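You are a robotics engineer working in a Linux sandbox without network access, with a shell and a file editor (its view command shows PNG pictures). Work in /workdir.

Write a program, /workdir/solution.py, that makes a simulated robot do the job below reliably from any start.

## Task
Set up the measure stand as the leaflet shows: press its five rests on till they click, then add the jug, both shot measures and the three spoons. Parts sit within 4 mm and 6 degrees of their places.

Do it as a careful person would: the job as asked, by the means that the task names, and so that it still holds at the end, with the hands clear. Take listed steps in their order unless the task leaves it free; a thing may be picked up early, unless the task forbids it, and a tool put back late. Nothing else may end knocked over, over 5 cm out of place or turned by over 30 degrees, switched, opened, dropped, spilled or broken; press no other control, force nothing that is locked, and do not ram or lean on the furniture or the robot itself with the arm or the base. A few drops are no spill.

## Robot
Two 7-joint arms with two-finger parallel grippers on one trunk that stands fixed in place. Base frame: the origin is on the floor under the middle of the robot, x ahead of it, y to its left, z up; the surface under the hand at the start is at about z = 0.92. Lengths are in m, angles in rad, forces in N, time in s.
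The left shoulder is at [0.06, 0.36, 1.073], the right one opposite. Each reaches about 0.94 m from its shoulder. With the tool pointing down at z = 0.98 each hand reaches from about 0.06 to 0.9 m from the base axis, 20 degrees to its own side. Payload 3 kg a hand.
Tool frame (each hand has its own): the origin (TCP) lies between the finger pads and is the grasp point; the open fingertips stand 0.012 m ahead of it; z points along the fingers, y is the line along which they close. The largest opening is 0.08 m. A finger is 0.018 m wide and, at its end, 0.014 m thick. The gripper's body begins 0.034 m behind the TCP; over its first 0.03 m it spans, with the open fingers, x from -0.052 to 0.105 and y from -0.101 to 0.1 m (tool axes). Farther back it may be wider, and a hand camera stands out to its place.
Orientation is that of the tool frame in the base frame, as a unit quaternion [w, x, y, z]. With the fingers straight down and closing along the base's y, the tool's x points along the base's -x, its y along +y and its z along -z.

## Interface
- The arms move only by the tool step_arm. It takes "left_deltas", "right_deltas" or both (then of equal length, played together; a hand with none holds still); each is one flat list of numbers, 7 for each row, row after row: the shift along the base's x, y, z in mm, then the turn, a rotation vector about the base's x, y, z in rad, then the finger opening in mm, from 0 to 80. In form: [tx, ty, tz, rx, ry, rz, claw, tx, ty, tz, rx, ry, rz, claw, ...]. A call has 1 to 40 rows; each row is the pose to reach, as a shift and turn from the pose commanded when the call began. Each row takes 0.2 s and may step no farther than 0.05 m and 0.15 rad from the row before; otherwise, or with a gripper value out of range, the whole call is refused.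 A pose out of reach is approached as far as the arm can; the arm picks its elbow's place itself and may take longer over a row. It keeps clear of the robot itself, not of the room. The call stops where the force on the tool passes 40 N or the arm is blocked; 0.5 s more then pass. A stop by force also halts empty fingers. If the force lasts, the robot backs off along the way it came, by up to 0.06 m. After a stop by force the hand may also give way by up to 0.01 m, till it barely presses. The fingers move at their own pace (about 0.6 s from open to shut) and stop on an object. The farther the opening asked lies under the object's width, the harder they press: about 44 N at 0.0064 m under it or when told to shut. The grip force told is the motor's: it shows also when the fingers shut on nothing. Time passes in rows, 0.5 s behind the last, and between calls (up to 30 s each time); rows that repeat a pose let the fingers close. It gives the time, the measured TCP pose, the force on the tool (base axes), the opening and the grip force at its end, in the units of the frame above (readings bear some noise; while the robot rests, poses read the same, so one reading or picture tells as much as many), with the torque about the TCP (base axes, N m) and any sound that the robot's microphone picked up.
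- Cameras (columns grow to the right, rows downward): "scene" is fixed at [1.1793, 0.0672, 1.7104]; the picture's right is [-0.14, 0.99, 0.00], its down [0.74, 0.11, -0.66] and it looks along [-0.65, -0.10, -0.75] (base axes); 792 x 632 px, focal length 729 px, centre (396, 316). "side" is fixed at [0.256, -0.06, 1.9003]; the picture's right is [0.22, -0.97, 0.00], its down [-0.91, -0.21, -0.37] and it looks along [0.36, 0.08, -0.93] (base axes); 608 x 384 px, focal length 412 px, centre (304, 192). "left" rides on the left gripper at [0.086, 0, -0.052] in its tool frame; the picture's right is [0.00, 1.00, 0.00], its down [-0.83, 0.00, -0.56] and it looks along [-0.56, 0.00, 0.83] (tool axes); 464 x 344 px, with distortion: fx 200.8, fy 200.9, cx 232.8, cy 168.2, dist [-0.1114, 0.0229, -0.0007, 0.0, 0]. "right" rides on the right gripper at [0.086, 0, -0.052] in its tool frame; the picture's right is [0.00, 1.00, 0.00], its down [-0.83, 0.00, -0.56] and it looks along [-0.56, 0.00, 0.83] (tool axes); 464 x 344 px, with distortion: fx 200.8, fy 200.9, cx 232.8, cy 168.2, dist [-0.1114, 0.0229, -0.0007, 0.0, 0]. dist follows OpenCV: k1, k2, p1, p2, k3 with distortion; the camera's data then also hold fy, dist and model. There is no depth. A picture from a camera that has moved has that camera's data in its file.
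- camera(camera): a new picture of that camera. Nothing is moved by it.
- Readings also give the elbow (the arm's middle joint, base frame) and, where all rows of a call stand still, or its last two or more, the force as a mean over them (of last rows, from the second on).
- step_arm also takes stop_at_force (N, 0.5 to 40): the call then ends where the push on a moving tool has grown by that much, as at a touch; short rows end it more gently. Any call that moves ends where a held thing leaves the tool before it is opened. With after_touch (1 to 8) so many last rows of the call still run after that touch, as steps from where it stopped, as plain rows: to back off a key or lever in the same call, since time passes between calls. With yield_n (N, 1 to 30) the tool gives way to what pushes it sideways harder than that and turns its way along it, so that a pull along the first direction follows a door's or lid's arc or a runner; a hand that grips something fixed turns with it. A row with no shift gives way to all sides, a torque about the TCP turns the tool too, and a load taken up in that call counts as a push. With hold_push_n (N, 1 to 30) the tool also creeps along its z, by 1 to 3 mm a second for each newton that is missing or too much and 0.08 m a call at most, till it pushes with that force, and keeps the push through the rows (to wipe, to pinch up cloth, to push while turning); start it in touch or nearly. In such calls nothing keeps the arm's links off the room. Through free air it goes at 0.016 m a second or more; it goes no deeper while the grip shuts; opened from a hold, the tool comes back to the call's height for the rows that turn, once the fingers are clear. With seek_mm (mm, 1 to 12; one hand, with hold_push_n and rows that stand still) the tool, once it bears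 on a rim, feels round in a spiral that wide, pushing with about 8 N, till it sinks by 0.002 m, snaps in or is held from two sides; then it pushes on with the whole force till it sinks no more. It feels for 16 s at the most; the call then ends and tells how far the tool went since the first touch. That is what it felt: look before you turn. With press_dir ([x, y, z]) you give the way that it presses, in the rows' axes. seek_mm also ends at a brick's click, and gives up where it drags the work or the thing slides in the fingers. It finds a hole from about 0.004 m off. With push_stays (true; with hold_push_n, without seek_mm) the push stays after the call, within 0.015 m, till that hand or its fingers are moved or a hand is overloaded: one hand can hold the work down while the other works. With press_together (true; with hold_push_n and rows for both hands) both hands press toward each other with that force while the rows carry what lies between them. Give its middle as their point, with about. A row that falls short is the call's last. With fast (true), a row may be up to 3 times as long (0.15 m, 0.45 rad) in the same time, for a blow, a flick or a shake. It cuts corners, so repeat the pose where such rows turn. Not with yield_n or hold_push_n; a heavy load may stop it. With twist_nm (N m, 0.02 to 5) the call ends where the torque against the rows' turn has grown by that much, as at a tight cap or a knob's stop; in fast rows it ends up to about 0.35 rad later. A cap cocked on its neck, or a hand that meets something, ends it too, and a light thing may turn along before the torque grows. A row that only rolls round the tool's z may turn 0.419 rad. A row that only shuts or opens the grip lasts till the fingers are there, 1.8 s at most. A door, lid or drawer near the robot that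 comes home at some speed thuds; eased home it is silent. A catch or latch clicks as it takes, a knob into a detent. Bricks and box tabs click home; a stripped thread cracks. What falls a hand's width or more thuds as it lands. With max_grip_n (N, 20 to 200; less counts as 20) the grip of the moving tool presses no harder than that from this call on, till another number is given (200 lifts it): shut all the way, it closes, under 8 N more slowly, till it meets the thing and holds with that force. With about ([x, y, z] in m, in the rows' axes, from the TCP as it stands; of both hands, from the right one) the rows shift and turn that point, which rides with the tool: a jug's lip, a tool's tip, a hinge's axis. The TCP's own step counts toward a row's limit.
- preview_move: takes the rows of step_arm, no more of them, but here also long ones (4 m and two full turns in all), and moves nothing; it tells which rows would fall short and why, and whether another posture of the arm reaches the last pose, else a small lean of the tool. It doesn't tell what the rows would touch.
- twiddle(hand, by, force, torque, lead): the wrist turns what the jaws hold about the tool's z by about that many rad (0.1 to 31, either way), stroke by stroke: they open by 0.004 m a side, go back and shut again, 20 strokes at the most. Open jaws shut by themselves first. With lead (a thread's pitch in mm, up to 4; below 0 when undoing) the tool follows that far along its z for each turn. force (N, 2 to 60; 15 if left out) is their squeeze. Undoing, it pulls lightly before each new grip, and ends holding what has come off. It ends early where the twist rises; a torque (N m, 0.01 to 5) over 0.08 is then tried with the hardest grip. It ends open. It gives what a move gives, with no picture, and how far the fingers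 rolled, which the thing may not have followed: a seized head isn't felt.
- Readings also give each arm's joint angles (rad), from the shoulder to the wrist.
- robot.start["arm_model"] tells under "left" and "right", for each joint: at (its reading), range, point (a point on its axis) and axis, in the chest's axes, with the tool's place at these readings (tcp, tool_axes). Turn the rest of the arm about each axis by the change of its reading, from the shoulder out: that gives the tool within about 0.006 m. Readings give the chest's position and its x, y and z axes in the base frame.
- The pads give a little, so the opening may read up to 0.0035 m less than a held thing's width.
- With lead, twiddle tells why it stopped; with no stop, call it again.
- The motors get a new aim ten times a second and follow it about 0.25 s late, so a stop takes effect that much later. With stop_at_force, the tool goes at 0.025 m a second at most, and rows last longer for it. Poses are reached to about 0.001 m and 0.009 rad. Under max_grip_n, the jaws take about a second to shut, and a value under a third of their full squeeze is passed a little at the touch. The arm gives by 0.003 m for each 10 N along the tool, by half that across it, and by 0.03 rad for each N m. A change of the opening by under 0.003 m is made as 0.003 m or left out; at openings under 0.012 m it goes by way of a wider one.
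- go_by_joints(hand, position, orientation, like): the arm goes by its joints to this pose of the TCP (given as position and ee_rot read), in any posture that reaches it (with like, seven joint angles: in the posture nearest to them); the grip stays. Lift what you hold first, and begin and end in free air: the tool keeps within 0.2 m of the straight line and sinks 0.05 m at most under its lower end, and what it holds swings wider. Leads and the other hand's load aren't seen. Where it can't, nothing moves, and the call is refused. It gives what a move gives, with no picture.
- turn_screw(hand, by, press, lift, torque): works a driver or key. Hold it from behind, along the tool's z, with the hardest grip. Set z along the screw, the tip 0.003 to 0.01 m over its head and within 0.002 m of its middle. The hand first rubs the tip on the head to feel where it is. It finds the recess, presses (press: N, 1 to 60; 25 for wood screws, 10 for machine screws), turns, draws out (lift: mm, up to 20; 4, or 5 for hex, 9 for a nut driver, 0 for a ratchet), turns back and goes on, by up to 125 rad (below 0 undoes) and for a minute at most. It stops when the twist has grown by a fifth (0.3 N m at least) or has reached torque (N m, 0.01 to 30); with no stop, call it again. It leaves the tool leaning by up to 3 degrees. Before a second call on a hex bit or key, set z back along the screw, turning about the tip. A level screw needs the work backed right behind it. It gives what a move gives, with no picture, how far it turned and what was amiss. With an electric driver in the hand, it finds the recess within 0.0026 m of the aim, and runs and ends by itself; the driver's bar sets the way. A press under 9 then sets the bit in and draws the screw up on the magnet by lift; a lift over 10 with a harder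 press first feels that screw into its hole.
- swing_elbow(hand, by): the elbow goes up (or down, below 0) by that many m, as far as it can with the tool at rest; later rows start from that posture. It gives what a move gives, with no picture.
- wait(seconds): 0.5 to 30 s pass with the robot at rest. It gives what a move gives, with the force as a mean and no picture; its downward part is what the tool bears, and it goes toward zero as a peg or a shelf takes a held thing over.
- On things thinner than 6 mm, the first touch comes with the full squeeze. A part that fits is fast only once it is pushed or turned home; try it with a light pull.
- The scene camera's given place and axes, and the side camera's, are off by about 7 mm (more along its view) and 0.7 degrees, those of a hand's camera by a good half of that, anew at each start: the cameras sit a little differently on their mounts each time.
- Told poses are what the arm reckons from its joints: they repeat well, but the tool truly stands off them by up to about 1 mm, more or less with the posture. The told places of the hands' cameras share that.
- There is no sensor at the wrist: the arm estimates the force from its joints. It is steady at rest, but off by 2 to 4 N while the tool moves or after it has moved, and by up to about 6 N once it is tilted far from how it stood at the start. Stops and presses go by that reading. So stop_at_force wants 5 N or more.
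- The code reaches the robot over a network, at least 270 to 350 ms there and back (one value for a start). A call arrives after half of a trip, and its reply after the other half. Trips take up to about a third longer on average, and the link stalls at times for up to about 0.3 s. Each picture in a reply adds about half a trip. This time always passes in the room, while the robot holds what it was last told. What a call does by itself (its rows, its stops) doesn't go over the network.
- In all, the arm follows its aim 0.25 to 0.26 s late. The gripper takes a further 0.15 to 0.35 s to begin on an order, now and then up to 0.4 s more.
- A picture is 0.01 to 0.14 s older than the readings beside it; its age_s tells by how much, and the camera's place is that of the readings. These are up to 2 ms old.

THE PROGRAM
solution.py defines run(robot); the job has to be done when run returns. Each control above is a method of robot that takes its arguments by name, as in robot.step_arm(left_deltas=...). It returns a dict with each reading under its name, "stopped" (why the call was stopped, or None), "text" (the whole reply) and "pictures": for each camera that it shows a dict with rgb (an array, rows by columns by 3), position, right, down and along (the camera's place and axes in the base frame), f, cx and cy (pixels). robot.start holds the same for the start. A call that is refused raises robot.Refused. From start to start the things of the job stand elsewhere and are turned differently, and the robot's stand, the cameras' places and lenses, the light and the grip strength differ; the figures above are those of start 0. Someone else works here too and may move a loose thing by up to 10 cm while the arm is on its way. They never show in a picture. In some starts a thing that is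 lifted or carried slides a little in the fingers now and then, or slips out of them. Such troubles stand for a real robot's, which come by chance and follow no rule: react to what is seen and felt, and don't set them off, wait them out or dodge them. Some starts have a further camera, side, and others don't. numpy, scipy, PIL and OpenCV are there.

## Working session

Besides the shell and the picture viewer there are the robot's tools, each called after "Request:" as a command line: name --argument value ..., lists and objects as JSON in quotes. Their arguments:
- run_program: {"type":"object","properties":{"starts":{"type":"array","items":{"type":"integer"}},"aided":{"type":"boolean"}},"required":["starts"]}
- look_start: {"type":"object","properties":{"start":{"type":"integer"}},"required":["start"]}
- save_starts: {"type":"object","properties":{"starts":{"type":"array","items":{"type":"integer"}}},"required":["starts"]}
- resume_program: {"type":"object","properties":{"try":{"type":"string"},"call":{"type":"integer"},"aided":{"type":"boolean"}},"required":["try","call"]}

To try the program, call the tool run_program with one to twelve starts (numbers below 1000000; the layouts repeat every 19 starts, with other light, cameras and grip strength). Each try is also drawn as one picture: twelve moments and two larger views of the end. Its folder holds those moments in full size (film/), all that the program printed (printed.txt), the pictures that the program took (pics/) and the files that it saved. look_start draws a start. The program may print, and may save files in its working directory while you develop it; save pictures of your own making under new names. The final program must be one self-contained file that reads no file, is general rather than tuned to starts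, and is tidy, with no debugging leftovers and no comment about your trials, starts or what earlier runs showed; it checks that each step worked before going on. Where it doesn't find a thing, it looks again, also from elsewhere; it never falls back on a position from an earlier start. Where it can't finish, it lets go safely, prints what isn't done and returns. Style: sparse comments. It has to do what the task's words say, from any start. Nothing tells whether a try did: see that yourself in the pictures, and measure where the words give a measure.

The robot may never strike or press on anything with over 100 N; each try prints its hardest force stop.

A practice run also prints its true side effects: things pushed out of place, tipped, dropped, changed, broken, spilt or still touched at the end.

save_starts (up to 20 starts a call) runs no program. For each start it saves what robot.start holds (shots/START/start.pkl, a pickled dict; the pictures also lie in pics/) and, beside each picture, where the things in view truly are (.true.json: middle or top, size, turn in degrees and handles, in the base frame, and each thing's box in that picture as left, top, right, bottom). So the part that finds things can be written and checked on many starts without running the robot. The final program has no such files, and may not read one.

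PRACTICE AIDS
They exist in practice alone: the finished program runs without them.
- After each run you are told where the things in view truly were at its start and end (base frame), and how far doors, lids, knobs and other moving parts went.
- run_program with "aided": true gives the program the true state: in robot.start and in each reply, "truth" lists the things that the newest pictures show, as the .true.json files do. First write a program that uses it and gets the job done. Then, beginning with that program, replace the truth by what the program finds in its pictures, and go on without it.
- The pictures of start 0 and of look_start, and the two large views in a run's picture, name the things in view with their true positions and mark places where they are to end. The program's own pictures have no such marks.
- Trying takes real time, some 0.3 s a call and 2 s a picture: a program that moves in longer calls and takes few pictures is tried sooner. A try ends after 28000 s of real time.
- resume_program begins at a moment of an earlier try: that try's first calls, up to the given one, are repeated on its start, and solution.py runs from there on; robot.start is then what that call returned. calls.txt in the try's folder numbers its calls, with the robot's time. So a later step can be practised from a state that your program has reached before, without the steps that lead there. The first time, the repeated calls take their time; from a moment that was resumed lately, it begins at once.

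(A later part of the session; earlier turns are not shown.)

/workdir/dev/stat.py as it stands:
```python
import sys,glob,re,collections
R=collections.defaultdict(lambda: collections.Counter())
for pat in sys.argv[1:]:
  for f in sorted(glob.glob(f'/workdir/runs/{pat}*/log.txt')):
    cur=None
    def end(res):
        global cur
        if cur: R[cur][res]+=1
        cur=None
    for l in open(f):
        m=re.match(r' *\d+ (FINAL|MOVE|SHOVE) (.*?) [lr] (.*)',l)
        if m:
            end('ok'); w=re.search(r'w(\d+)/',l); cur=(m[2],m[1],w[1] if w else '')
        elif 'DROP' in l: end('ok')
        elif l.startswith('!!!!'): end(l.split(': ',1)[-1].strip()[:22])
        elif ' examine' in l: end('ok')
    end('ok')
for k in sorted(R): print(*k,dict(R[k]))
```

```bash
cd /workdir; wc -l src/*.py; grep -h "===" runs/017_*/log.txt | head -150
```

```text
  119 src/a_geom.py
  142 src/b_shapes.py
  212 src/c_vision.py
  120 src/d_find.py
  165 src/e_arm.py
  110 src/f_space.py
  390 src/g_parts.py
  198 src/h_plan.py
  273 src/i_bench.py
  303 src/j_job.py
 2032 total
 118 === SCENARIO teaspoon
 199 === FORCED
 234 === STATE teaspoon 179 169
 796 === RESULT teaspoon from 179 FAILED 179 597s
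 796 === SCENARIO jug
 849 === FORCED
 884 === STATE jug 83 83
 974 === RESULT jug from 83 OK 0 126s
 974 === SCENARIO tablespoon
1033 === FORCED
1099 === STATE tablespoon 180 177
1591 === RESULT tablespoon from 180 FAILED 180 558s
 112 === SCENARIO teaspoon
 154 === SCENARIO tablespoon
 210 === FORCED
 236 === STATE tablespoon 12 13
 236 === RESULT tablespoon from 12 OK 12 25s
 236 === SCENARIO jug
 287 === FORCED
 321 === STATE jug 83 83
 368 === RESULT jug from 83 OK 0 81s
 368 === SCENARIO small cup
 466 === FORCED
 510 === STATE small cup 180 179
 704 === RESULT small cup from 180 OK 0 239s
 704 === SCENARIO handle rest
 715 === SCENARIO single measure
 808 === FORCED
 832 === STATE single measure None 178
 924 === RESULT single measure from None OK 0 116s
 924 === SCENARIO large cup
 121 === SCENARIO jug
 204 === FORCED
 239 === STATE jug 83 82
 296 === RESULT jug from 83 OK 0 92s
 296 === SCENARIO teaspoon
 367 === FORCED
 398 === STATE teaspoon 179 5
1158 === RESULT teaspoon from 179 FAILED 179 791s
1158 === SCENARIO tablespoon
1179 === SCENARIO single measure
1314 === FORCED
1340 === STATE single measure 180 178
1445 === RESULT single measure from 180 OK 90 131s
1445 === SCENARIO small cup
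1517 === SCENARIO handle rest
1529 === SCENARIO large cup
1639 === FORCED
1665 === STATE large cup None 179
1719 === RESULT large cup from None OK 58 80s
 120 === SCENARIO jug
 194 === FORCED
 228 === STATE jug 83 82
 281 === RESULT jug from 83 OK 0 87s
 281 === SCENARIO tablespoon
 336 === FORCED
 365 === STATE tablespoon 12 13
 365 === RESULT tablespoon from 12 OK 12 29s
 365 === SCENARIO teaspoon
 489 === FORCED
 514 === STATE teaspoon 179 10
1016 === RESULT teaspoon from 179 FAILED 179 527s
1016 === SCENARIO small cup
1035 === SCENARIO single measure
1157 === FORCED
1182 === STATE single measure 180 179
1272 === RESULT single measure from 180 OK 0 114s
1272 === SCENARIO large cup
1345 === SCENARIO handle rest
 116 === SCENARIO jug
 196 === FORCED
 231 === STATE jug 83 83
 320 === RESULT jug from 83 OK 0 124s
 320 === SCENARIO tablespoon
 343 === SCENARIO teaspoon
 483 === FORCED
 507 === STATE teaspoon 179 6
1108 === RESULT teaspoon from 179 FAILED 179 625s
1108 === SCENARIO large cup
1222 === FORCED
1265 === STATE large cup None 179
1322 === RESULT large cup from None OK 0 101s
1322 === SCENARIO small cup
1418 === FORCED
1441 === STATE small cup 180 180
1531 === RESULT small cup from 180 OK 0 112s
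1531 === SCENARIO single measure
1550 === SCENARIO handle rest
 116 === SCENARIO teaspoon
 158 === SCENARIO jug
 210 === FORCED
 245 === STATE jug 83 82
 298 === RESULT jug from 83 OK 0 89s
 298 === SCENARIO tablespoon
 353 === FORCED
 394 === STATE tablespoon 12 11
 394 === RESULT tablespoon from 12 OK 12 41s
 394 === SCENARIO single measure
 536 === FORCED
 570 === STATE single measure 0 1
 570 === RESULT single measure from 0 OK 0 34s
 570 === SCENARIO large cup
 658 === FORCED
 700 === STATE large cup 180 179
 790 === RESULT large cup from 180 OK 0 132s
 790 === SCENARIO handle rest
 801 === SCENARIO small cup
 116 === SCENARIO tablespoon
 198 === FORCED
 223 === STATE tablespoon 12 12
 272 === RESULT tablespoon from 12 OK 12 74s
 272 === SCENARIO jug
 326 === FORCED
 359 === STATE jug 83 83
 406 === RESULT jug from 83 OK 0 80s
 406 === SCENARIO teaspoon
 421 === SCENARIO single measure
 595 === SCENARIO handle rest
 614 === SCENARIO small cup
 625 === SCENARIO large cup
 716 === FORCED
 760 === STATE large cup None 180
 850 === RESULT large cup from None OK 0 133s
 115 === SCENARIO jug
 199 === FORCED
 233 === STATE jug 83 82
 282 === RESULT jug from 83 OK 0 83s
 282 === SCENARIO tablespoon
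 339 === FORCED
 376 === STATE tablespoon 180 63
1050 === RESULT tablespoon from 180 FAILED 180 711s
1050 === SCENARIO teaspoon
1062 === SCENARIO single measure
1233 === FORCED
1320 === STATE single measure None 178
1410 === RESULT single measure from None OK 0 177s
1410 === SCENARIO handle rest
1422 === SCENARIO small cup
1516 === FORCED
1548 === STATE small cup 180 179
1751 === RESULT small cup from 180 OK 0 234s
```

```bash
cd /workdir; python3 dev/stat.py 017; cat dev/lab.py
```

```text
fork rest MOVE 17 {'ok': 1}
jug MOVE 12 {'it slid in the fingers': 2}
jug MOVE 2 {'ok': 15, 'it slid in the fingers': 1}
large cup MOVE 43 {'ok': 14, 'it slid in the fingers': 1}
single measure MOVE 37 {'ok': 18, 'it slipped out of the ': 4}
small cup MOVE 33 {'ok': 14}
tablespoon MOVE 1 {'it is not where it was': 4}
tablespoon MOVE 15 {'ok': 8}
tablespoon MOVE 40 {'the fingers missed it': 19}
teaspoon MOVE 15 {'ok': 4, 'it slid in the fingers': 2}
teaspoon MOVE 28 {'the fingers missed it': 26, 'it is not where it was': 1}
teaspoon SHOVE  {'ok': 21}

_RNG=np.random.default_rng(int(_time.time()*1e6)%2**32); _CAP=2000
class _Ready(Exception): pass
def _truth(part):
    c=[t for t in _cam[0] or [] if t['name']==_TN[part.name]]
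    return min(c,key=lambda t:np.linalg.norm(part.middle()-t['centre'])) if c and part.pose is not None else None
_choose=Job.choose; _STOP=[False]
def _choose2(self,part):
    plan=_choose(self,part)
    if _STOP[0] and plan.final: raise _Ready()
    return plan
Job.choose=_choose2
def _recover(job,part,n=25):
    _STOP[0]=True
    try:
        for _ in range(n):
            if part.searches>2: return False
            try: job.advance(part)
            except Trouble as e: print(f"The {part.name}: {e}")
    except _Ready: return True
    finally: _STOP[0]=False
    return False
def _force(job,part,up,basin,extra=()):
    for _ in range(5):
        try:
            if part.pose is None: job.find_missing(part); continue
            if not part.seen_by: job.examine(part,job.nearest_arm(part.middle())); continue
            pl=job.planner(part); pl.arms=[(a,p) for a,p in pl.arms if a in part.seen_by]
            picks=cheapest(pl.picks(part,part.pose)+pl.holds(part,part.pose,extra))
            u=up(part.pose[2,:3]) if callable(up) else up
            plans=pl.to_table(part,part.pose,picks,u,basin*DEG)
            if not plans: L('no forcing plan'); return False
            plan=plans[_RNG.integers(min(len(plans),5))]
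            job.get_ready(plan.arm); job.check_reach(plan); job.transfer(plan); part.fell=True
            return True
        except Trouble as e: print(f"forcing {part.name}: {e}")
    return False
def _scenario(job,k):
    part=job.parts[k]; L('=== SCENARIO',part.name)
    if part.pose is None or not (k in (2,)): 
        if not _recover(job,part): return
    if k in (5,6):
        r=(19.9,13.9)[k-5]; d=(21,14)[k-5]
        ok=_force(job,part,-Z,70,[Grips([((0,r+a,d-.7),-Z,X) for a in (17,26,36)],14.6,23,(7,),both_ways(40,46),exact=False)])
    elif k==10:
        ok=_force(job,part,part.odd_lies[_RNG.integers(2)][2,:3],30,jug_grips(X)[1:2])
    elif k==2:
        job.examine(part,job.nearest_arm(part.middle()))
        ok=(abs(part.pose[2,2])<0.5 or _force(job,part,Y,50)) and _force(job,part,-Z,25)
    elif k in (3,4,8):
        a=_RNG.uniform(0,6.28)
        ok=_force(job,part,np.array([np.cos(a),np.sin(a),0]),15) and _force(job,part,-Z,30)
    if not ok or part.pose is None: return
    job.lose(part); part.last_pose=shift(*_RNG.uniform(-.03,.03,2),0)@part.last_pose
    L('=== FORCED'); t0=job.rig.reply['time']
    job.find_missing(part); t=_truth(part); L('=== STATE',part.name,t and t['tilt'],part.pose is not None and round(tilt_of(part.pose)/DEG))
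    ok=_recover(job,part); t2=_truth(part)
    L('=== RESULT',part.name,'from',t and t['tilt'],'OK' if ok else 'FAILED',t2 and t2['tilt'],'%.0fs'%(job.rig.reply['time']-t0))
    return ok
def _work(job):
    for arm in job.arms: job.find_stand(arm,calibrate=True)
    job.take_stock()
    order=[*_RNG.permutation(_FIRST),*_RNG.permutation(_LATER)]
    for k in order:
        if job.rig.reply['time']>_CAP-450: break
        try: _scenario(job,int(k))
        except Trouble as e: print('scenario',e)
        for p in job.parts:
            p.asides=0
        for a in job.arms: a.shunned.clear()
    for p in job.parts: p.done=True
Job.work=_work
_FIRST=[5,6,10]; _LATER=[2,3,4,8]
```

```bash
cd /workdir; cat src/a_geom.py src/b_shapes.py src/e_arm.py src/f_space.py
```

```text
"""Sets up the measure stand as its leaflet shows.

Parts are found by fitting their shapes to the hand cameras' pictures. Poses are 4x4 matrices in
the base frame; a part's origin is the middle of its underside, with z up.
"""
import copy
import dataclasses
import itertools

import cv2
import numpy as np
from scipy.ndimage import maximum_filter1d
from scipy.spatial import ConvexHull
from scipy.spatial.transform import Rotation

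MM = 0.001
DEG = np.pi / 180
X, Y, Z = np.eye(3)
DOWN = np.diag([-1.0, 1, -1, 1])
HANDS = ("right", "left")


class Trouble(Exception):
    """A step did not work; the scene has to be looked at again."""


# ---------------------------------------------------------------- geometry

def first(item):
    return item[0]


def unit(v):
    return v / np.maximum(np.linalg.norm(v, axis=-1, keepdims=True), 1e-12)


def shift(*xyz):
    pose = np.eye(4)
    pose[:3, 3] = xyz[0] if len(xyz) == 1 else xyz
    return pose


def turn(vector, about=None):
    pose = np.eye(4)
    pose[:3, :3] = cv2.Rodrigues(np.asarray(vector, float))[0]
    if about is not None:
        pose[:3, 3] = about - pose[:3, :3] @ about
    return pose


def inv(pose):
    out = np.eye(4)
    out[:3, :3] = pose[:3, :3].T
    out[:3, 3] = -out[:3, :3] @ pose[:3, 3]
    return out


def apply(pose, points):
    return np.asarray(points) @ pose[:3, :3].T + pose[:3, 3]


def offset(a, b):
    """The turn and the shift, in base axes, that lead from pose a to pose b."""
    return np.r_[Rotation.from_matrix(b[:3, :3] @ a[:3, :3].T).as_rotvec(), b[:3, 3] - a[:3, 3]]


def nudge(pose, step):
    return shift(step[3:]) @ turn(step[:3], pose[:3, 3]) @ pose


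def distance(a, b):
    step = offset(a, b)
    return np.linalg.norm(step[3:]), np.linalg.norm(step[:3])


def wrap(angle, period=2 * np.pi):
    return (angle + period / 2) % period - period / 2


def yaw_of(pose):
    return np.arctan2(pose[..., 1, 0] - pose[..., 0, 1], pose[..., 0, 0] + pose[..., 1, 1])


def tilt_of(pose):
    return np.arccos(np.clip(pose[..., 2, 2], -1, 1))


def swing(a, b):
    """The least turn that takes direction a to direction b."""
    axis = np.cross(a, b)
    return turn(unit(axis) * np.arctan2(np.linalg.norm(axis), a @ b))


def directions(spacing):
    """Unit vectors spread evenly, about this angle apart."""
    n = int(4 * np.pi / spacing ** 2)
    z, angle = np.linspace(1, -1, n), np.arange(n) * np.pi * (3 - np.sqrt(5))
    return np.c_[np.sqrt(1 - z * z) * np.cos(angle), np.sqrt(1 - z * z) * np.sin(angle), z]


def disc(radius, step, levels=(0,)):
    """Shifts on a grid within a level circle, at each of these heights."""
    ticks = np.arange(-int(radius / step + 0.01), int(radius / step + 0.01) + 1) * step
    return np.array([(x, y, z) for x in ticks for y in ticks for z in levels if np.hypot(x, y) <= radius * 1.2])


def box(xs, ys, zs):
    return np.array(list(itertools.product(xs, ys, zs)), float) * MM


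def circle(r, z, x=0, y=0, ry=None, n=36):
    a = np.arange(n) * 2 * np.pi / n
    return np.c_[x + r * np.cos(a), y + (ry or r) * np.sin(a), np.full(n, z)] * MM


def lathe(profile, x=0, y=0, n=36):
    return np.vstack([circle(r, z, x, y, n=n) for r, z in profile])


# ---------------------------------------------------------------- shapes (sizes in mm)

class Shape:
    """Convex solids, whose joint outline shows, and wires: edges seen from the side they face.

    An edge's sign is 1 where the shape's colour lies inside it, -1 where outside, 0 if unknown.
    """

    def __init__(self, solids, wires=(), colour=None, glass=()):
        self.solids, self.wires, self.colour = solids, wires, colour
        self.bulk = [*solids, *glass]
        self.corners = np.vstack(self.bulk)
        self.middle = (self.corners.min(0) + self.corners.max(0)) / 2
        self.pivot = wires[0][0][1:].mean(0) if wires else self.middle
        self.radius = np.linalg.norm(self.corners - self.middle, axis=1).max()

    def edges(self, relative, spacing):
        """Points, tangents and signs along the edges that a camera sees."""
        def flatten(points):
            seen = apply(relative, points)
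            return seen[:, :2] / np.maximum(seen[:, 2:], 0.005)

        def walk(path):
            length = np.r_[0, np.cumsum(np.linalg.norm(np.diff(np.clip(flatten(path), -3, 3), axis=0), axis=1))]
            at = np.arange(min(spacing, length[-1]) / 2, length[-1], spacing)
            i = np.clip(np.searchsorted(length, at) - 1, 0, len(path) - 2)
            share = (at - length[i]) / np.maximum(length[i + 1] - length[i], 1e-9)
            return path[i] + share[:, None] * (path[i + 1] - path[i]), path[i + 1] - path[i]

        hulls, found = [], []
        for solid in self.solids:
            flat = flatten(solid)
            ring = cv2.convexHull(flat.astype(np.float32), returnPoints=False)[:, 0]
            ring = np.r_[ring, ring[0]]
            outward = unit(np.diff(flat[ring], axis=0))[:, ::-1] * [1, -1]
            hulls.append((outward, (outward * flat[ring[:-1]]).sum(1)))
            found.append(walk(solid[ring]))
        owner = np.concatenate([np.full(len(p), i) for i, (p, _) in enumerate(found)])
        points, tangents = (np.vstack(a) for a in zip(*found))
        if len(hulls) > 1:
            normals = unit(flatten(points + 1e-3 * tangents) - flatten(points))[:, ::-1] * [1, -1]
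            beside = flatten(points) + normals * 0.8 / FOCAL
            free = np.ones(len(points), bool)
            for i, (outward, limit) in enumerate(hulls):
                free &= (owner == i) | ((beside @ outward.T - limit).max(1) > 0)
            points, tangents = points[free], tangents[free]
        signs = np.ones(len(points))
        eye = inv(relative)[:3, 3]
        for wire, facing, sign in self.wires:
            if unit(eye - wire.mean(0)) @ facing > 0.15:
                more = walk(wire)
                points, tangents = np.vstack([points, more[0]]), np.vstack([tangents, more[1]])
                signs = np.r_[signs, np.full(len(more[0]), sign)]
        return points, tangents, signs


def loop(points, facing=Z, sign=0):
    return np.vstack([points[::-1], points[-1:]]), facing, sign


def finger_solids(gap):
    """The fingers in the tool frame."""
    half = gap / MM / 2
    finger = [np.vstack([box((-9, 9), (half, half + 14), (12,)), box((-9, 9), (half, half + 15), (-6,))]),
              np.vstack([box((-9, 9), (half + 7, half + 15), (-4,)), box((-10.5, 10.5), (half + 8, half + 26.5), (-28,))]),
              box((-10.5, 10.5), (half, half + 26.5), (-24, -40))]
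    return finger + [solid * [1, -1, 1] for solid in finger]


def fork_shape():
    corners = ((3, 24.3), (8.3, 24.3), (10.3, 37.9), (8.3, 37.9), (3, 30.8))
    prong = np.array([(x, y, z) for x, z in corners for y in (-2.9, 2.9)]) * MM
    return Shape([lathe([(8.45, 0), (8.45, 24.3)], n=24), prong, prong * [-1, 1, 1]], colour="brass")


def handle_rest_shape():
    blocks = (((-41.8, 41.8), 27.3), ((-14, 14), 33.9), ((33.2, 41.8), 33.9), ((-41.8, -33.2), 33.9))
    return Shape([box(xs, (-7, 7), (0, top)) for xs, top in blocks], colour="black")


def cup_shape(radius, height):
    return Shape([lathe([(radius, 0), (radius, height)])], [loop(circle(radius - 3.1, height))], "black")


def measure_shape(height):
    return Shape([lathe([(18.35, 0), (18.35, height)])], [loop(circle(17.9, height))])


def spoon_shape(radius, depth, length):
    bowl = lathe([(radius * np.sin(a), depth * (1 - np.cos(a))) for a in np.linspace(0.2, np.pi / 2, 6)], n=28)
    return Shape([bowl, box((-7.3, 7.3), (radius - 1, length), (depth - 1.4, depth))],
                 [loop(circle(radius - 1, depth))])


def bar_spoon_shape():
    """Its origin is the middle of the shaft."""
    def rod(radius, start, end, n):
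        return lathe([(radius, start), (radius, end)], n=n)[:, [0, 2, 1]]

    bowl = np.vstack([circle(14 * np.sin(a), 1 - 8.5 * np.cos(a), 0, -116, 21 * np.sin(a), 28)
                      for a in np.linspace(0.2, np.pi / 2, 4)])
    return Shape([bowl, rod(1.8, -96, 136, 8), rod(12.8, 134.8, 136.8, 24)],
                 [loop(circle(13.3, 1, 0, -116, 20.3))], "glitter")


def jug_shape():
    """Its handle points along y; of the clear body only the rim shows."""
    def rim(radius):
        points = circle(radius, 108, n=72)
        spout = np.exp(-(np.arctan2(points[:, 0], -points[:, 1]) / (18 * DEG)) ** 2)
        points[:, :2] *= 1 + spout[:, None] * 12.3 / radius
        return points

    ball = lathe([(5.9 * np.sin(a), 5.9 * np.cos(a)) for a in np.linspace(0.15, 3, 7)], n=12)
    path = np.array([(0, 54, 98.8), (0, 75, 99), (0, 90.4, 88), (0, 90, 65), (0, 87.2, 36), (0, 72, 27.7), (0, 47, 24)])
    handle = [np.vstack([ball + a * MM, ball + b * MM]) for a, b in zip(path, path[1:])]
    return Shape(handle, [loop(rim(51), Z, 1), loop(rim(48.6), Z, -1)], "dark", [np.vstack([circle(38, 0), rim(51)])])


STAND_TOP, PEG_TOP = 14, 21.7
RINGS = {"jug": (16, 105, 40), "double measure": (40, 25, 20), "single measure": (-8, -12, 20)}
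PEGS = ((-52, 90), (-52, -60), (46, -75), (-18, -75), (37.3, -135), (-9.8, -135))


def stand_shape():
    wires = [loop(circle(3.05, PEG_TOP, x, y, n=16), Z, -1) for x, y in PEGS]
    for x, y, r in RINGS.values():
        wires += [loop(circle(r - 0.25, PEG_TOP, x, y, n=64), Z, 1), loop(circle(r + 3.15, PEG_TOP, x, y, n=64), Z, -1)]
    return Shape([box((-67.2, 67.2), (-164.6, 164.6), (0, STAND_TOP - 0.4))], wires, "dark")


def ring_solids(x, y, radius):
    inner, outer = (circle(r, PEG_TOP, x, y, n=20) for r in (radius, radius + 3.3))
    return list(np.stack([inner, outer, np.roll(inner, 1, 0), np.roll(outer, 1, 0)], 1))


STAND = stand_shape()
STAND_BULK = [box((-67.5, 67.5), (-165, 165), (0, STAND_TOP)), *(circle(3, PEG_TOP, *peg) for peg in PEGS),
              *(solid for ring in RINGS.values() for solid in ring_solids(*ring))]
BOARD = Shape([box((-25, 25), (-155, 155), (0, 8))], glass=[circle(3, 12, 0, y) for y in (135, 90, 35, -25, -73, -137)])


# ---------------------------------------------------------------- arms

def tool_pose(position, yaw=0.0, pitch=0.0, roll=0.0):
    """Fingers down; a positive pitch swings them toward the camera's side."""
    return shift(position) @ turn(Z * yaw) @ turn(X * roll) @ turn(Y * pitch) @ DOWN


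class Arm:
    def __init__(self, rig, hand):
        self.rig, self.hand = rig, hand
        self.side = 1 if hand == "left" else -1
        self.opening, self.loaded, self.shunned = 0.08, False, []
        self.parking = tool_pose([0.35, 0.55 * self.side, 1.22])
        start = rig.robot.start
        self.shoulder = start["chest position"] + start["arm_model"][hand]["point"][0] @ np.array(start["chest axes"])

    def reading(self, name):
        return np.array(self.rig.reply[f"{self.hand}_{name}"], float)

    @property
    def pose(self):
        pose = shift(self.reading("position"))
        pose[:3, :3] = Rotation.from_quat(np.roll(self.reading("ee_rot"), -1)).as_matrix()
        return pose

    @property
    def gap(self):
        return float(self.reading("finger_gap"))

    @property
    def empty(self):
        return self.gap < 0.7 * MM or "left the tool" in str(self.rig.reply.get("stopped"))

    def wrist(self, poses):
        """Where the forearm ends at these tool poses."""
        along = poses[..., :3, 2]
        flange = poses[..., :3, 3] - 0.207 * along
        back = self.shoulder - flange
        return flange + 0.088 * unit(back - (back * along).sum(-1, keepdims=True) * along)

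    def stretch(self, poses):
        """How far the arm is stretched at these tool poses: 0 is folded, 1 is straight."""
        return (np.linalg.norm(self.wrist(poses) - self.shoulder, axis=-1) - 0.22) / (0.719 - 0.22)

    def reaches(self, poses):
        return np.abs(self.stretch(poses) - 0.53) < 0.45

    def elbow_room(self, poses):
        """How far the wrist is from the other arm's shoulder."""
        ends = (self.wrist(poses), poses[..., :3, 3] - 0.207 * poses[..., :3, 2])
        return np.min([np.linalg.norm(end[..., :2] - self.shoulder[:2] * [1, -1], axis=-1) for end in ends], 0)

    def twist(self, poses):
        """How far the wrist is wound from the middle of its range."""
        reach = poses[..., :3, 3] - self.shoulder
        return wrap(yaw_of(poses @ DOWN) - np.arctan2(reach[..., 1], reach[..., 0]) + self.side * np.pi / 4)

    def wind(self, pose):
        """The pose's yaw, counted within the wrist's range, and its lean."""
        reach = pose[:3, 3] - self.shoulder
        yaw = np.arctan2(reach[1], reach[0]) - self.side * np.pi / 4 + self.twist(pose)
        return yaw, Rotation.from_matrix((turn(-Z * yaw) @ pose @ DOWN)[:3, :3]).as_rotvec()

    def between(self, a, b, speed=0.045, spin=0.14):
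        """Poses from a to b that never wind the wrist past its ends."""
        (yaw_a, lean_a), (yaw_b, lean_b) = self.wind(a), self.wind(b)
        if abs(wrap(yaw_b - yaw_a)) < 0.3:
            yaw_b = yaw_a + wrap(yaw_b - yaw_a)
        n = int(max(distance(a, b)[0] / speed, (abs(yaw_b - yaw_a) + np.linalg.norm(lean_b - lean_a)) / spin)) + 1
        return [shift(a[:3, 3] + k * (b - a)[:3, 3]) @ turn(Z * (yaw_a + k * (yaw_b - yaw_a)))
                @ turn(lean_a + k * (lean_b - lean_a)) @ DOWN for k in np.arange(1, n + 1) / n]

    def path(self, waypoints, speed=0.045, spin=0.14):
        path = [self.pose]
        for waypoint in waypoints:
            path += self.between(path[-1], waypoint, speed, spin)
        return path[1:]

    def rows(self, poses):
        here, rows, last = self.pose, [], np.zeros(3)
        for pose in poses:
            step = offset(here, pose)
            last = min((step[:3] + k * 2 * np.pi * unit(step[:3]) for k in (0, 1, -1)),
                       key=lambda vector: np.linalg.norm(vector - last))
            rows += [*(step[3:] / MM), *last, self.opening / MM]
        return {f"{self.hand}_deltas": [float(x) for x in rows]}

    def send(self, poses, **options):
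        for i in range(0, len(poses), 20):
            rows = self.rows(self.between(self.pose, poses[i], 0.048, 0.145)[:-1] + poses[i:i + 20])
            reply = self.rig.call("step_arm", **rows, **options)
            if self.loaded and self.empty:
                self.loaded = False
                raise Trouble("it slipped out of the fingers")
            if reply["stopped"]:
                break
        return reply

    def move(self, *waypoints, speed=0.045, **options):
        return self.send(self.path(waypoints, speed), **options)

    def can_follow(self, waypoints):
        try:
            reply = self.rig.robot.preview_move(**self.rows(self.path(waypoints, 0.2, 0.6)))
        except self.rig.robot.Refused:
            return False
        return "would fall short" not in reply["text"]

    def touch(self, target, force):
        """Goes gently toward a pose; gives how far short of it something stopped the tool."""
        self.move(target, speed=0.005, stop_at_force=force)
        return distance(self.pose, target)[0]

    def push(self, force, **options):
        return self.send([self.pose] * 10, hold_push_n=force, press_dir=[0, 0, -1], **options)

    def relax(self):
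        """Takes back what the aim lies beyond a thing that the tool presses down on."""
        load = self.reading("force")[2]
        if load > 6:
            self.send([shift(Z * 0.55 * MM * (load - 3)) @ self.pose] * 2)

    def unwind(self):
        self.rig.call("go_by_joints", hand=self.hand, position=self.pose[:3, 3].tolist(), orientation=[0, 0, 1, 0],
                      like=[-0.5, -0.6, 0, 2.3, 0, 1.3, -0.5])

    def settle(self, target):
        """Takes out what the arm lags behind its aim."""
        for _ in range(3):
            gone, turned = distance(self.pose, target)
            if gone < 0.45 * MM and turned < 0.006 or gone > 0.01:
                return
            self.send([target])

    def set_fingers(self, opening):
        self.opening, self.loaded = float(np.clip(opening, 0, 0.08)), False
        self.send([self.pose] * 2)


class Rig:
    """The robot, with its latest reply."""

    def __init__(self, robot):
        self.robot, self.reply = robot, robot.start
        self.arms = {hand: Arm(self, hand) for hand in HANDS}
        self.mounts = {hand: np.eye(4) for hand in HANDS}
        self.clicked, self.pops = False, []

    def call(self, name, **arguments):
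        try:
            self.reply = getattr(self.robot, name)(**arguments)
        except self.robot.Refused as refusal:
            raise Trouble(f"{name} was refused: {refusal}")
        heard = str(self.reply.get("heard"))
        self.clicked |= "snap" in heard or "click" in heard
        if "pop" in heard:
            self.pops += [arm.pose[:3, 3] for arm in self.arms.values()]
        return self.reply

    def look(self, hand):
        arm = self.arms[hand]
        picture = self.robot.camera(camera=hand)["pictures"][hand]
        return View(picture, hand, arm.pose, arm.gap, self.mounts)


# ---------------------------------------------------------------- free space

LEAFLET = [box((x, 215), (-212, 212), (max((x - 78) / 0.51, 30),)) for x in range(79, 215, 2)]
# The bar's other things, in the stand's frame: bottles and shaker behind, tools and fruit at the sides.
SURROUNDINGS = [*(circle(41, 300, 224, y) for y in (273, 393, 503)), box((224, 400), (-900, 900), (300,)),
                box((184, 400), (560, 900), (300,)), box((148, 224), (-900, -212), (200,)),
                box((-60, 150), (-900, -203), (16,)), box((-152, 0), (-900, -323), (24,)),
                box((-250, 200), (610, 900), (80,))]
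FRONT_EDGE = -0.45


def skin(solid, spacing):
    """Points all over a convex solid."""
    points = []
    for a, b, c in solid[ConvexHull(solid, qhull_options="QJ").simplices]:
        n = int(np.linalg.norm([b - a, c - b, a - c], axis=1).max() / spacing) + 1
        i, j = np.triu_indices(n + 1)
        points.append(a + (np.outer(i, b - a) + np.outer(j - i, c - a)) / n)
    points = np.vstack([solid, *points])
    thinned = np.unique(np.round(points / spacing).astype(int), axis=0, return_index=True)[1]
    return np.vstack([solid, points[thinned]])


CAMERA = apply(shift(0.086, 0, -0.052) @ turn(-Y * 34 * DEG), box((-13, 13), (-13, 13), (0, -26)))
BODY = np.vstack([skin(solid, 0.011) for solid in (
    box((-32, 32), (-102, 102), (-35, -100)), box((-52, -32), (-18, 18), (-45.5, -100)),
    CAMERA, box((32, 108), (-13, 13), (-75, -125)))]
    + [skin(lathe([(45, -100), (62, -150), (75, -270)], n=16), 0.025)])
FINGER = np.vstack([skin(solid, 0.004) for solid in finger_solids(0)[:3]])


def finger_points(gap):
    finger = FINGER + Y * gap / 2
    return np.vstack([finger, finger * [1, -1, 1]])


FINGER_SWEEP = np.vstack([finger_points(gap) for gap in (0, 0.04, 0.08)])


def cell(points):
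    """The rows and columns of the table's grid that lie under these points."""
    return tuple(np.clip(((points[..., k] - AREA[0, k]) / CELL + 0.5).astype(np.int32), 0, GRID[k] - 1) for k in (0, 1))


def height_map(solids):
    heights = np.zeros(GRID, np.float32)
    for solid in sorted(solids, key=lambda s: s[:, 2].max()):
        hull = cv2.convexHull(((solid[:, :2] - AREA[0]) / CELL)[:, ::-1].astype(np.float32))
        cv2.fillConvexPoly(heights, np.round(hull * 8).astype(np.int32), float(solid[:, 2].max() - TABLE), shift=3)
    return heights


class Space:
    """A height map of what stands on the table; it is open where none of the bar's other things is."""

    def __init__(self, anchor, solids):
        foreign = height_map(apply(anchor, solid) for solid in LEAFLET + SURROUNDINGS)
        self.open, self.heights = foreign == 0, np.maximum(foreign, height_map(solids))
        self.grown = {0: self.heights}

    def height(self, spot):
        return self.heights[cell(spot)]

    def levels(self, spot, radius, highest):
        """The heights over the table at which something near this spot may rest."""
        reach = int(radius / CELL)
        i, j = np.clip((spot[:2] - AREA[0]) / CELL, reach, np.array(GRID) - reach - 1).astype(int)
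        near = np.minimum(self.heights[i - reach:i + reach + 1, j - reach:j + reach + 1], highest)
        return np.arange(near.min(), near.max() + 0.002, 0.004)

    def room(self, points, margin):
        """How far the lowest of these points is over what lies within the margin (in cells) of it."""
        if margin not in self.grown:
            reach = np.arange(-margin, margin + 1)
            disc = np.hypot(*np.meshgrid(reach, reach)) <= margin + 0.3
            self.grown[margin] = cv2.dilate(self.heights, disc.astype(np.uint8))
        return (points[..., 2] - TABLE - self.grown[margin][cell(points)]).min(-1)

    def room_at(self, poses, points, margin):
        poses = np.asarray(poses, np.float32)
        return self.room(points.astype(np.float32) @ poses[..., :3, :3].swapaxes(-1, -2) + poses[..., None, :3, 3], margin)

    def safe_height(self, poses, load=None):
        """The least heights of the TCP at which the hand, open or with its load, passes freely."""
        poses = np.asarray(poses)
        points, spare = (FINGER_SWEEP, 0.01) if load is None else (load, 0.02)
        return poses[..., 2, 3] - np.minimum(self.room_at(poses, BODY, 7) - 0.016, self.room_at(poses, points, 5) - spare)

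    def above(self, pose, rise=0.0, load=None):
        """The first free pose straight over this one."""
        return at_height(shift(Z * rise) @ pose, self.safe_height(pose, load))

    def route(self, arm, start, goal, load=None):
        """Poses that lead up, across and down, no higher than need be."""
        ways = []
        for corner in (goal, shift((start - goal)[:3, 3]) @ goal, shift((goal - start)[:3, 3]) @ start):
            way = [start, *arm.between(start, corner, 0.03), *arm.between(corner, goal, 0.03)]
            heights = maximum_filter1d(self.safe_height(way, load), 3)
            if load is None and distance(start, goal)[0] > 0.12:
                heights = np.maximum(heights, TABLE + 0.135)
            heights = np.minimum(np.maximum.accumulate(heights), np.maximum.accumulate(heights[::-1])[::-1])
            way = [at_height(pose, height) for pose, height in zip(way, heights)]
            ways.append((heights.max() + 0.015 * bool(ways) + (not arm.reaches(np.array(way)).all()), way))
        return min(ways, key=first)[1]


def at_height(pose, height):
    return shift(0, 0, max(height - pose[2, 3], 0)) @ pose
```

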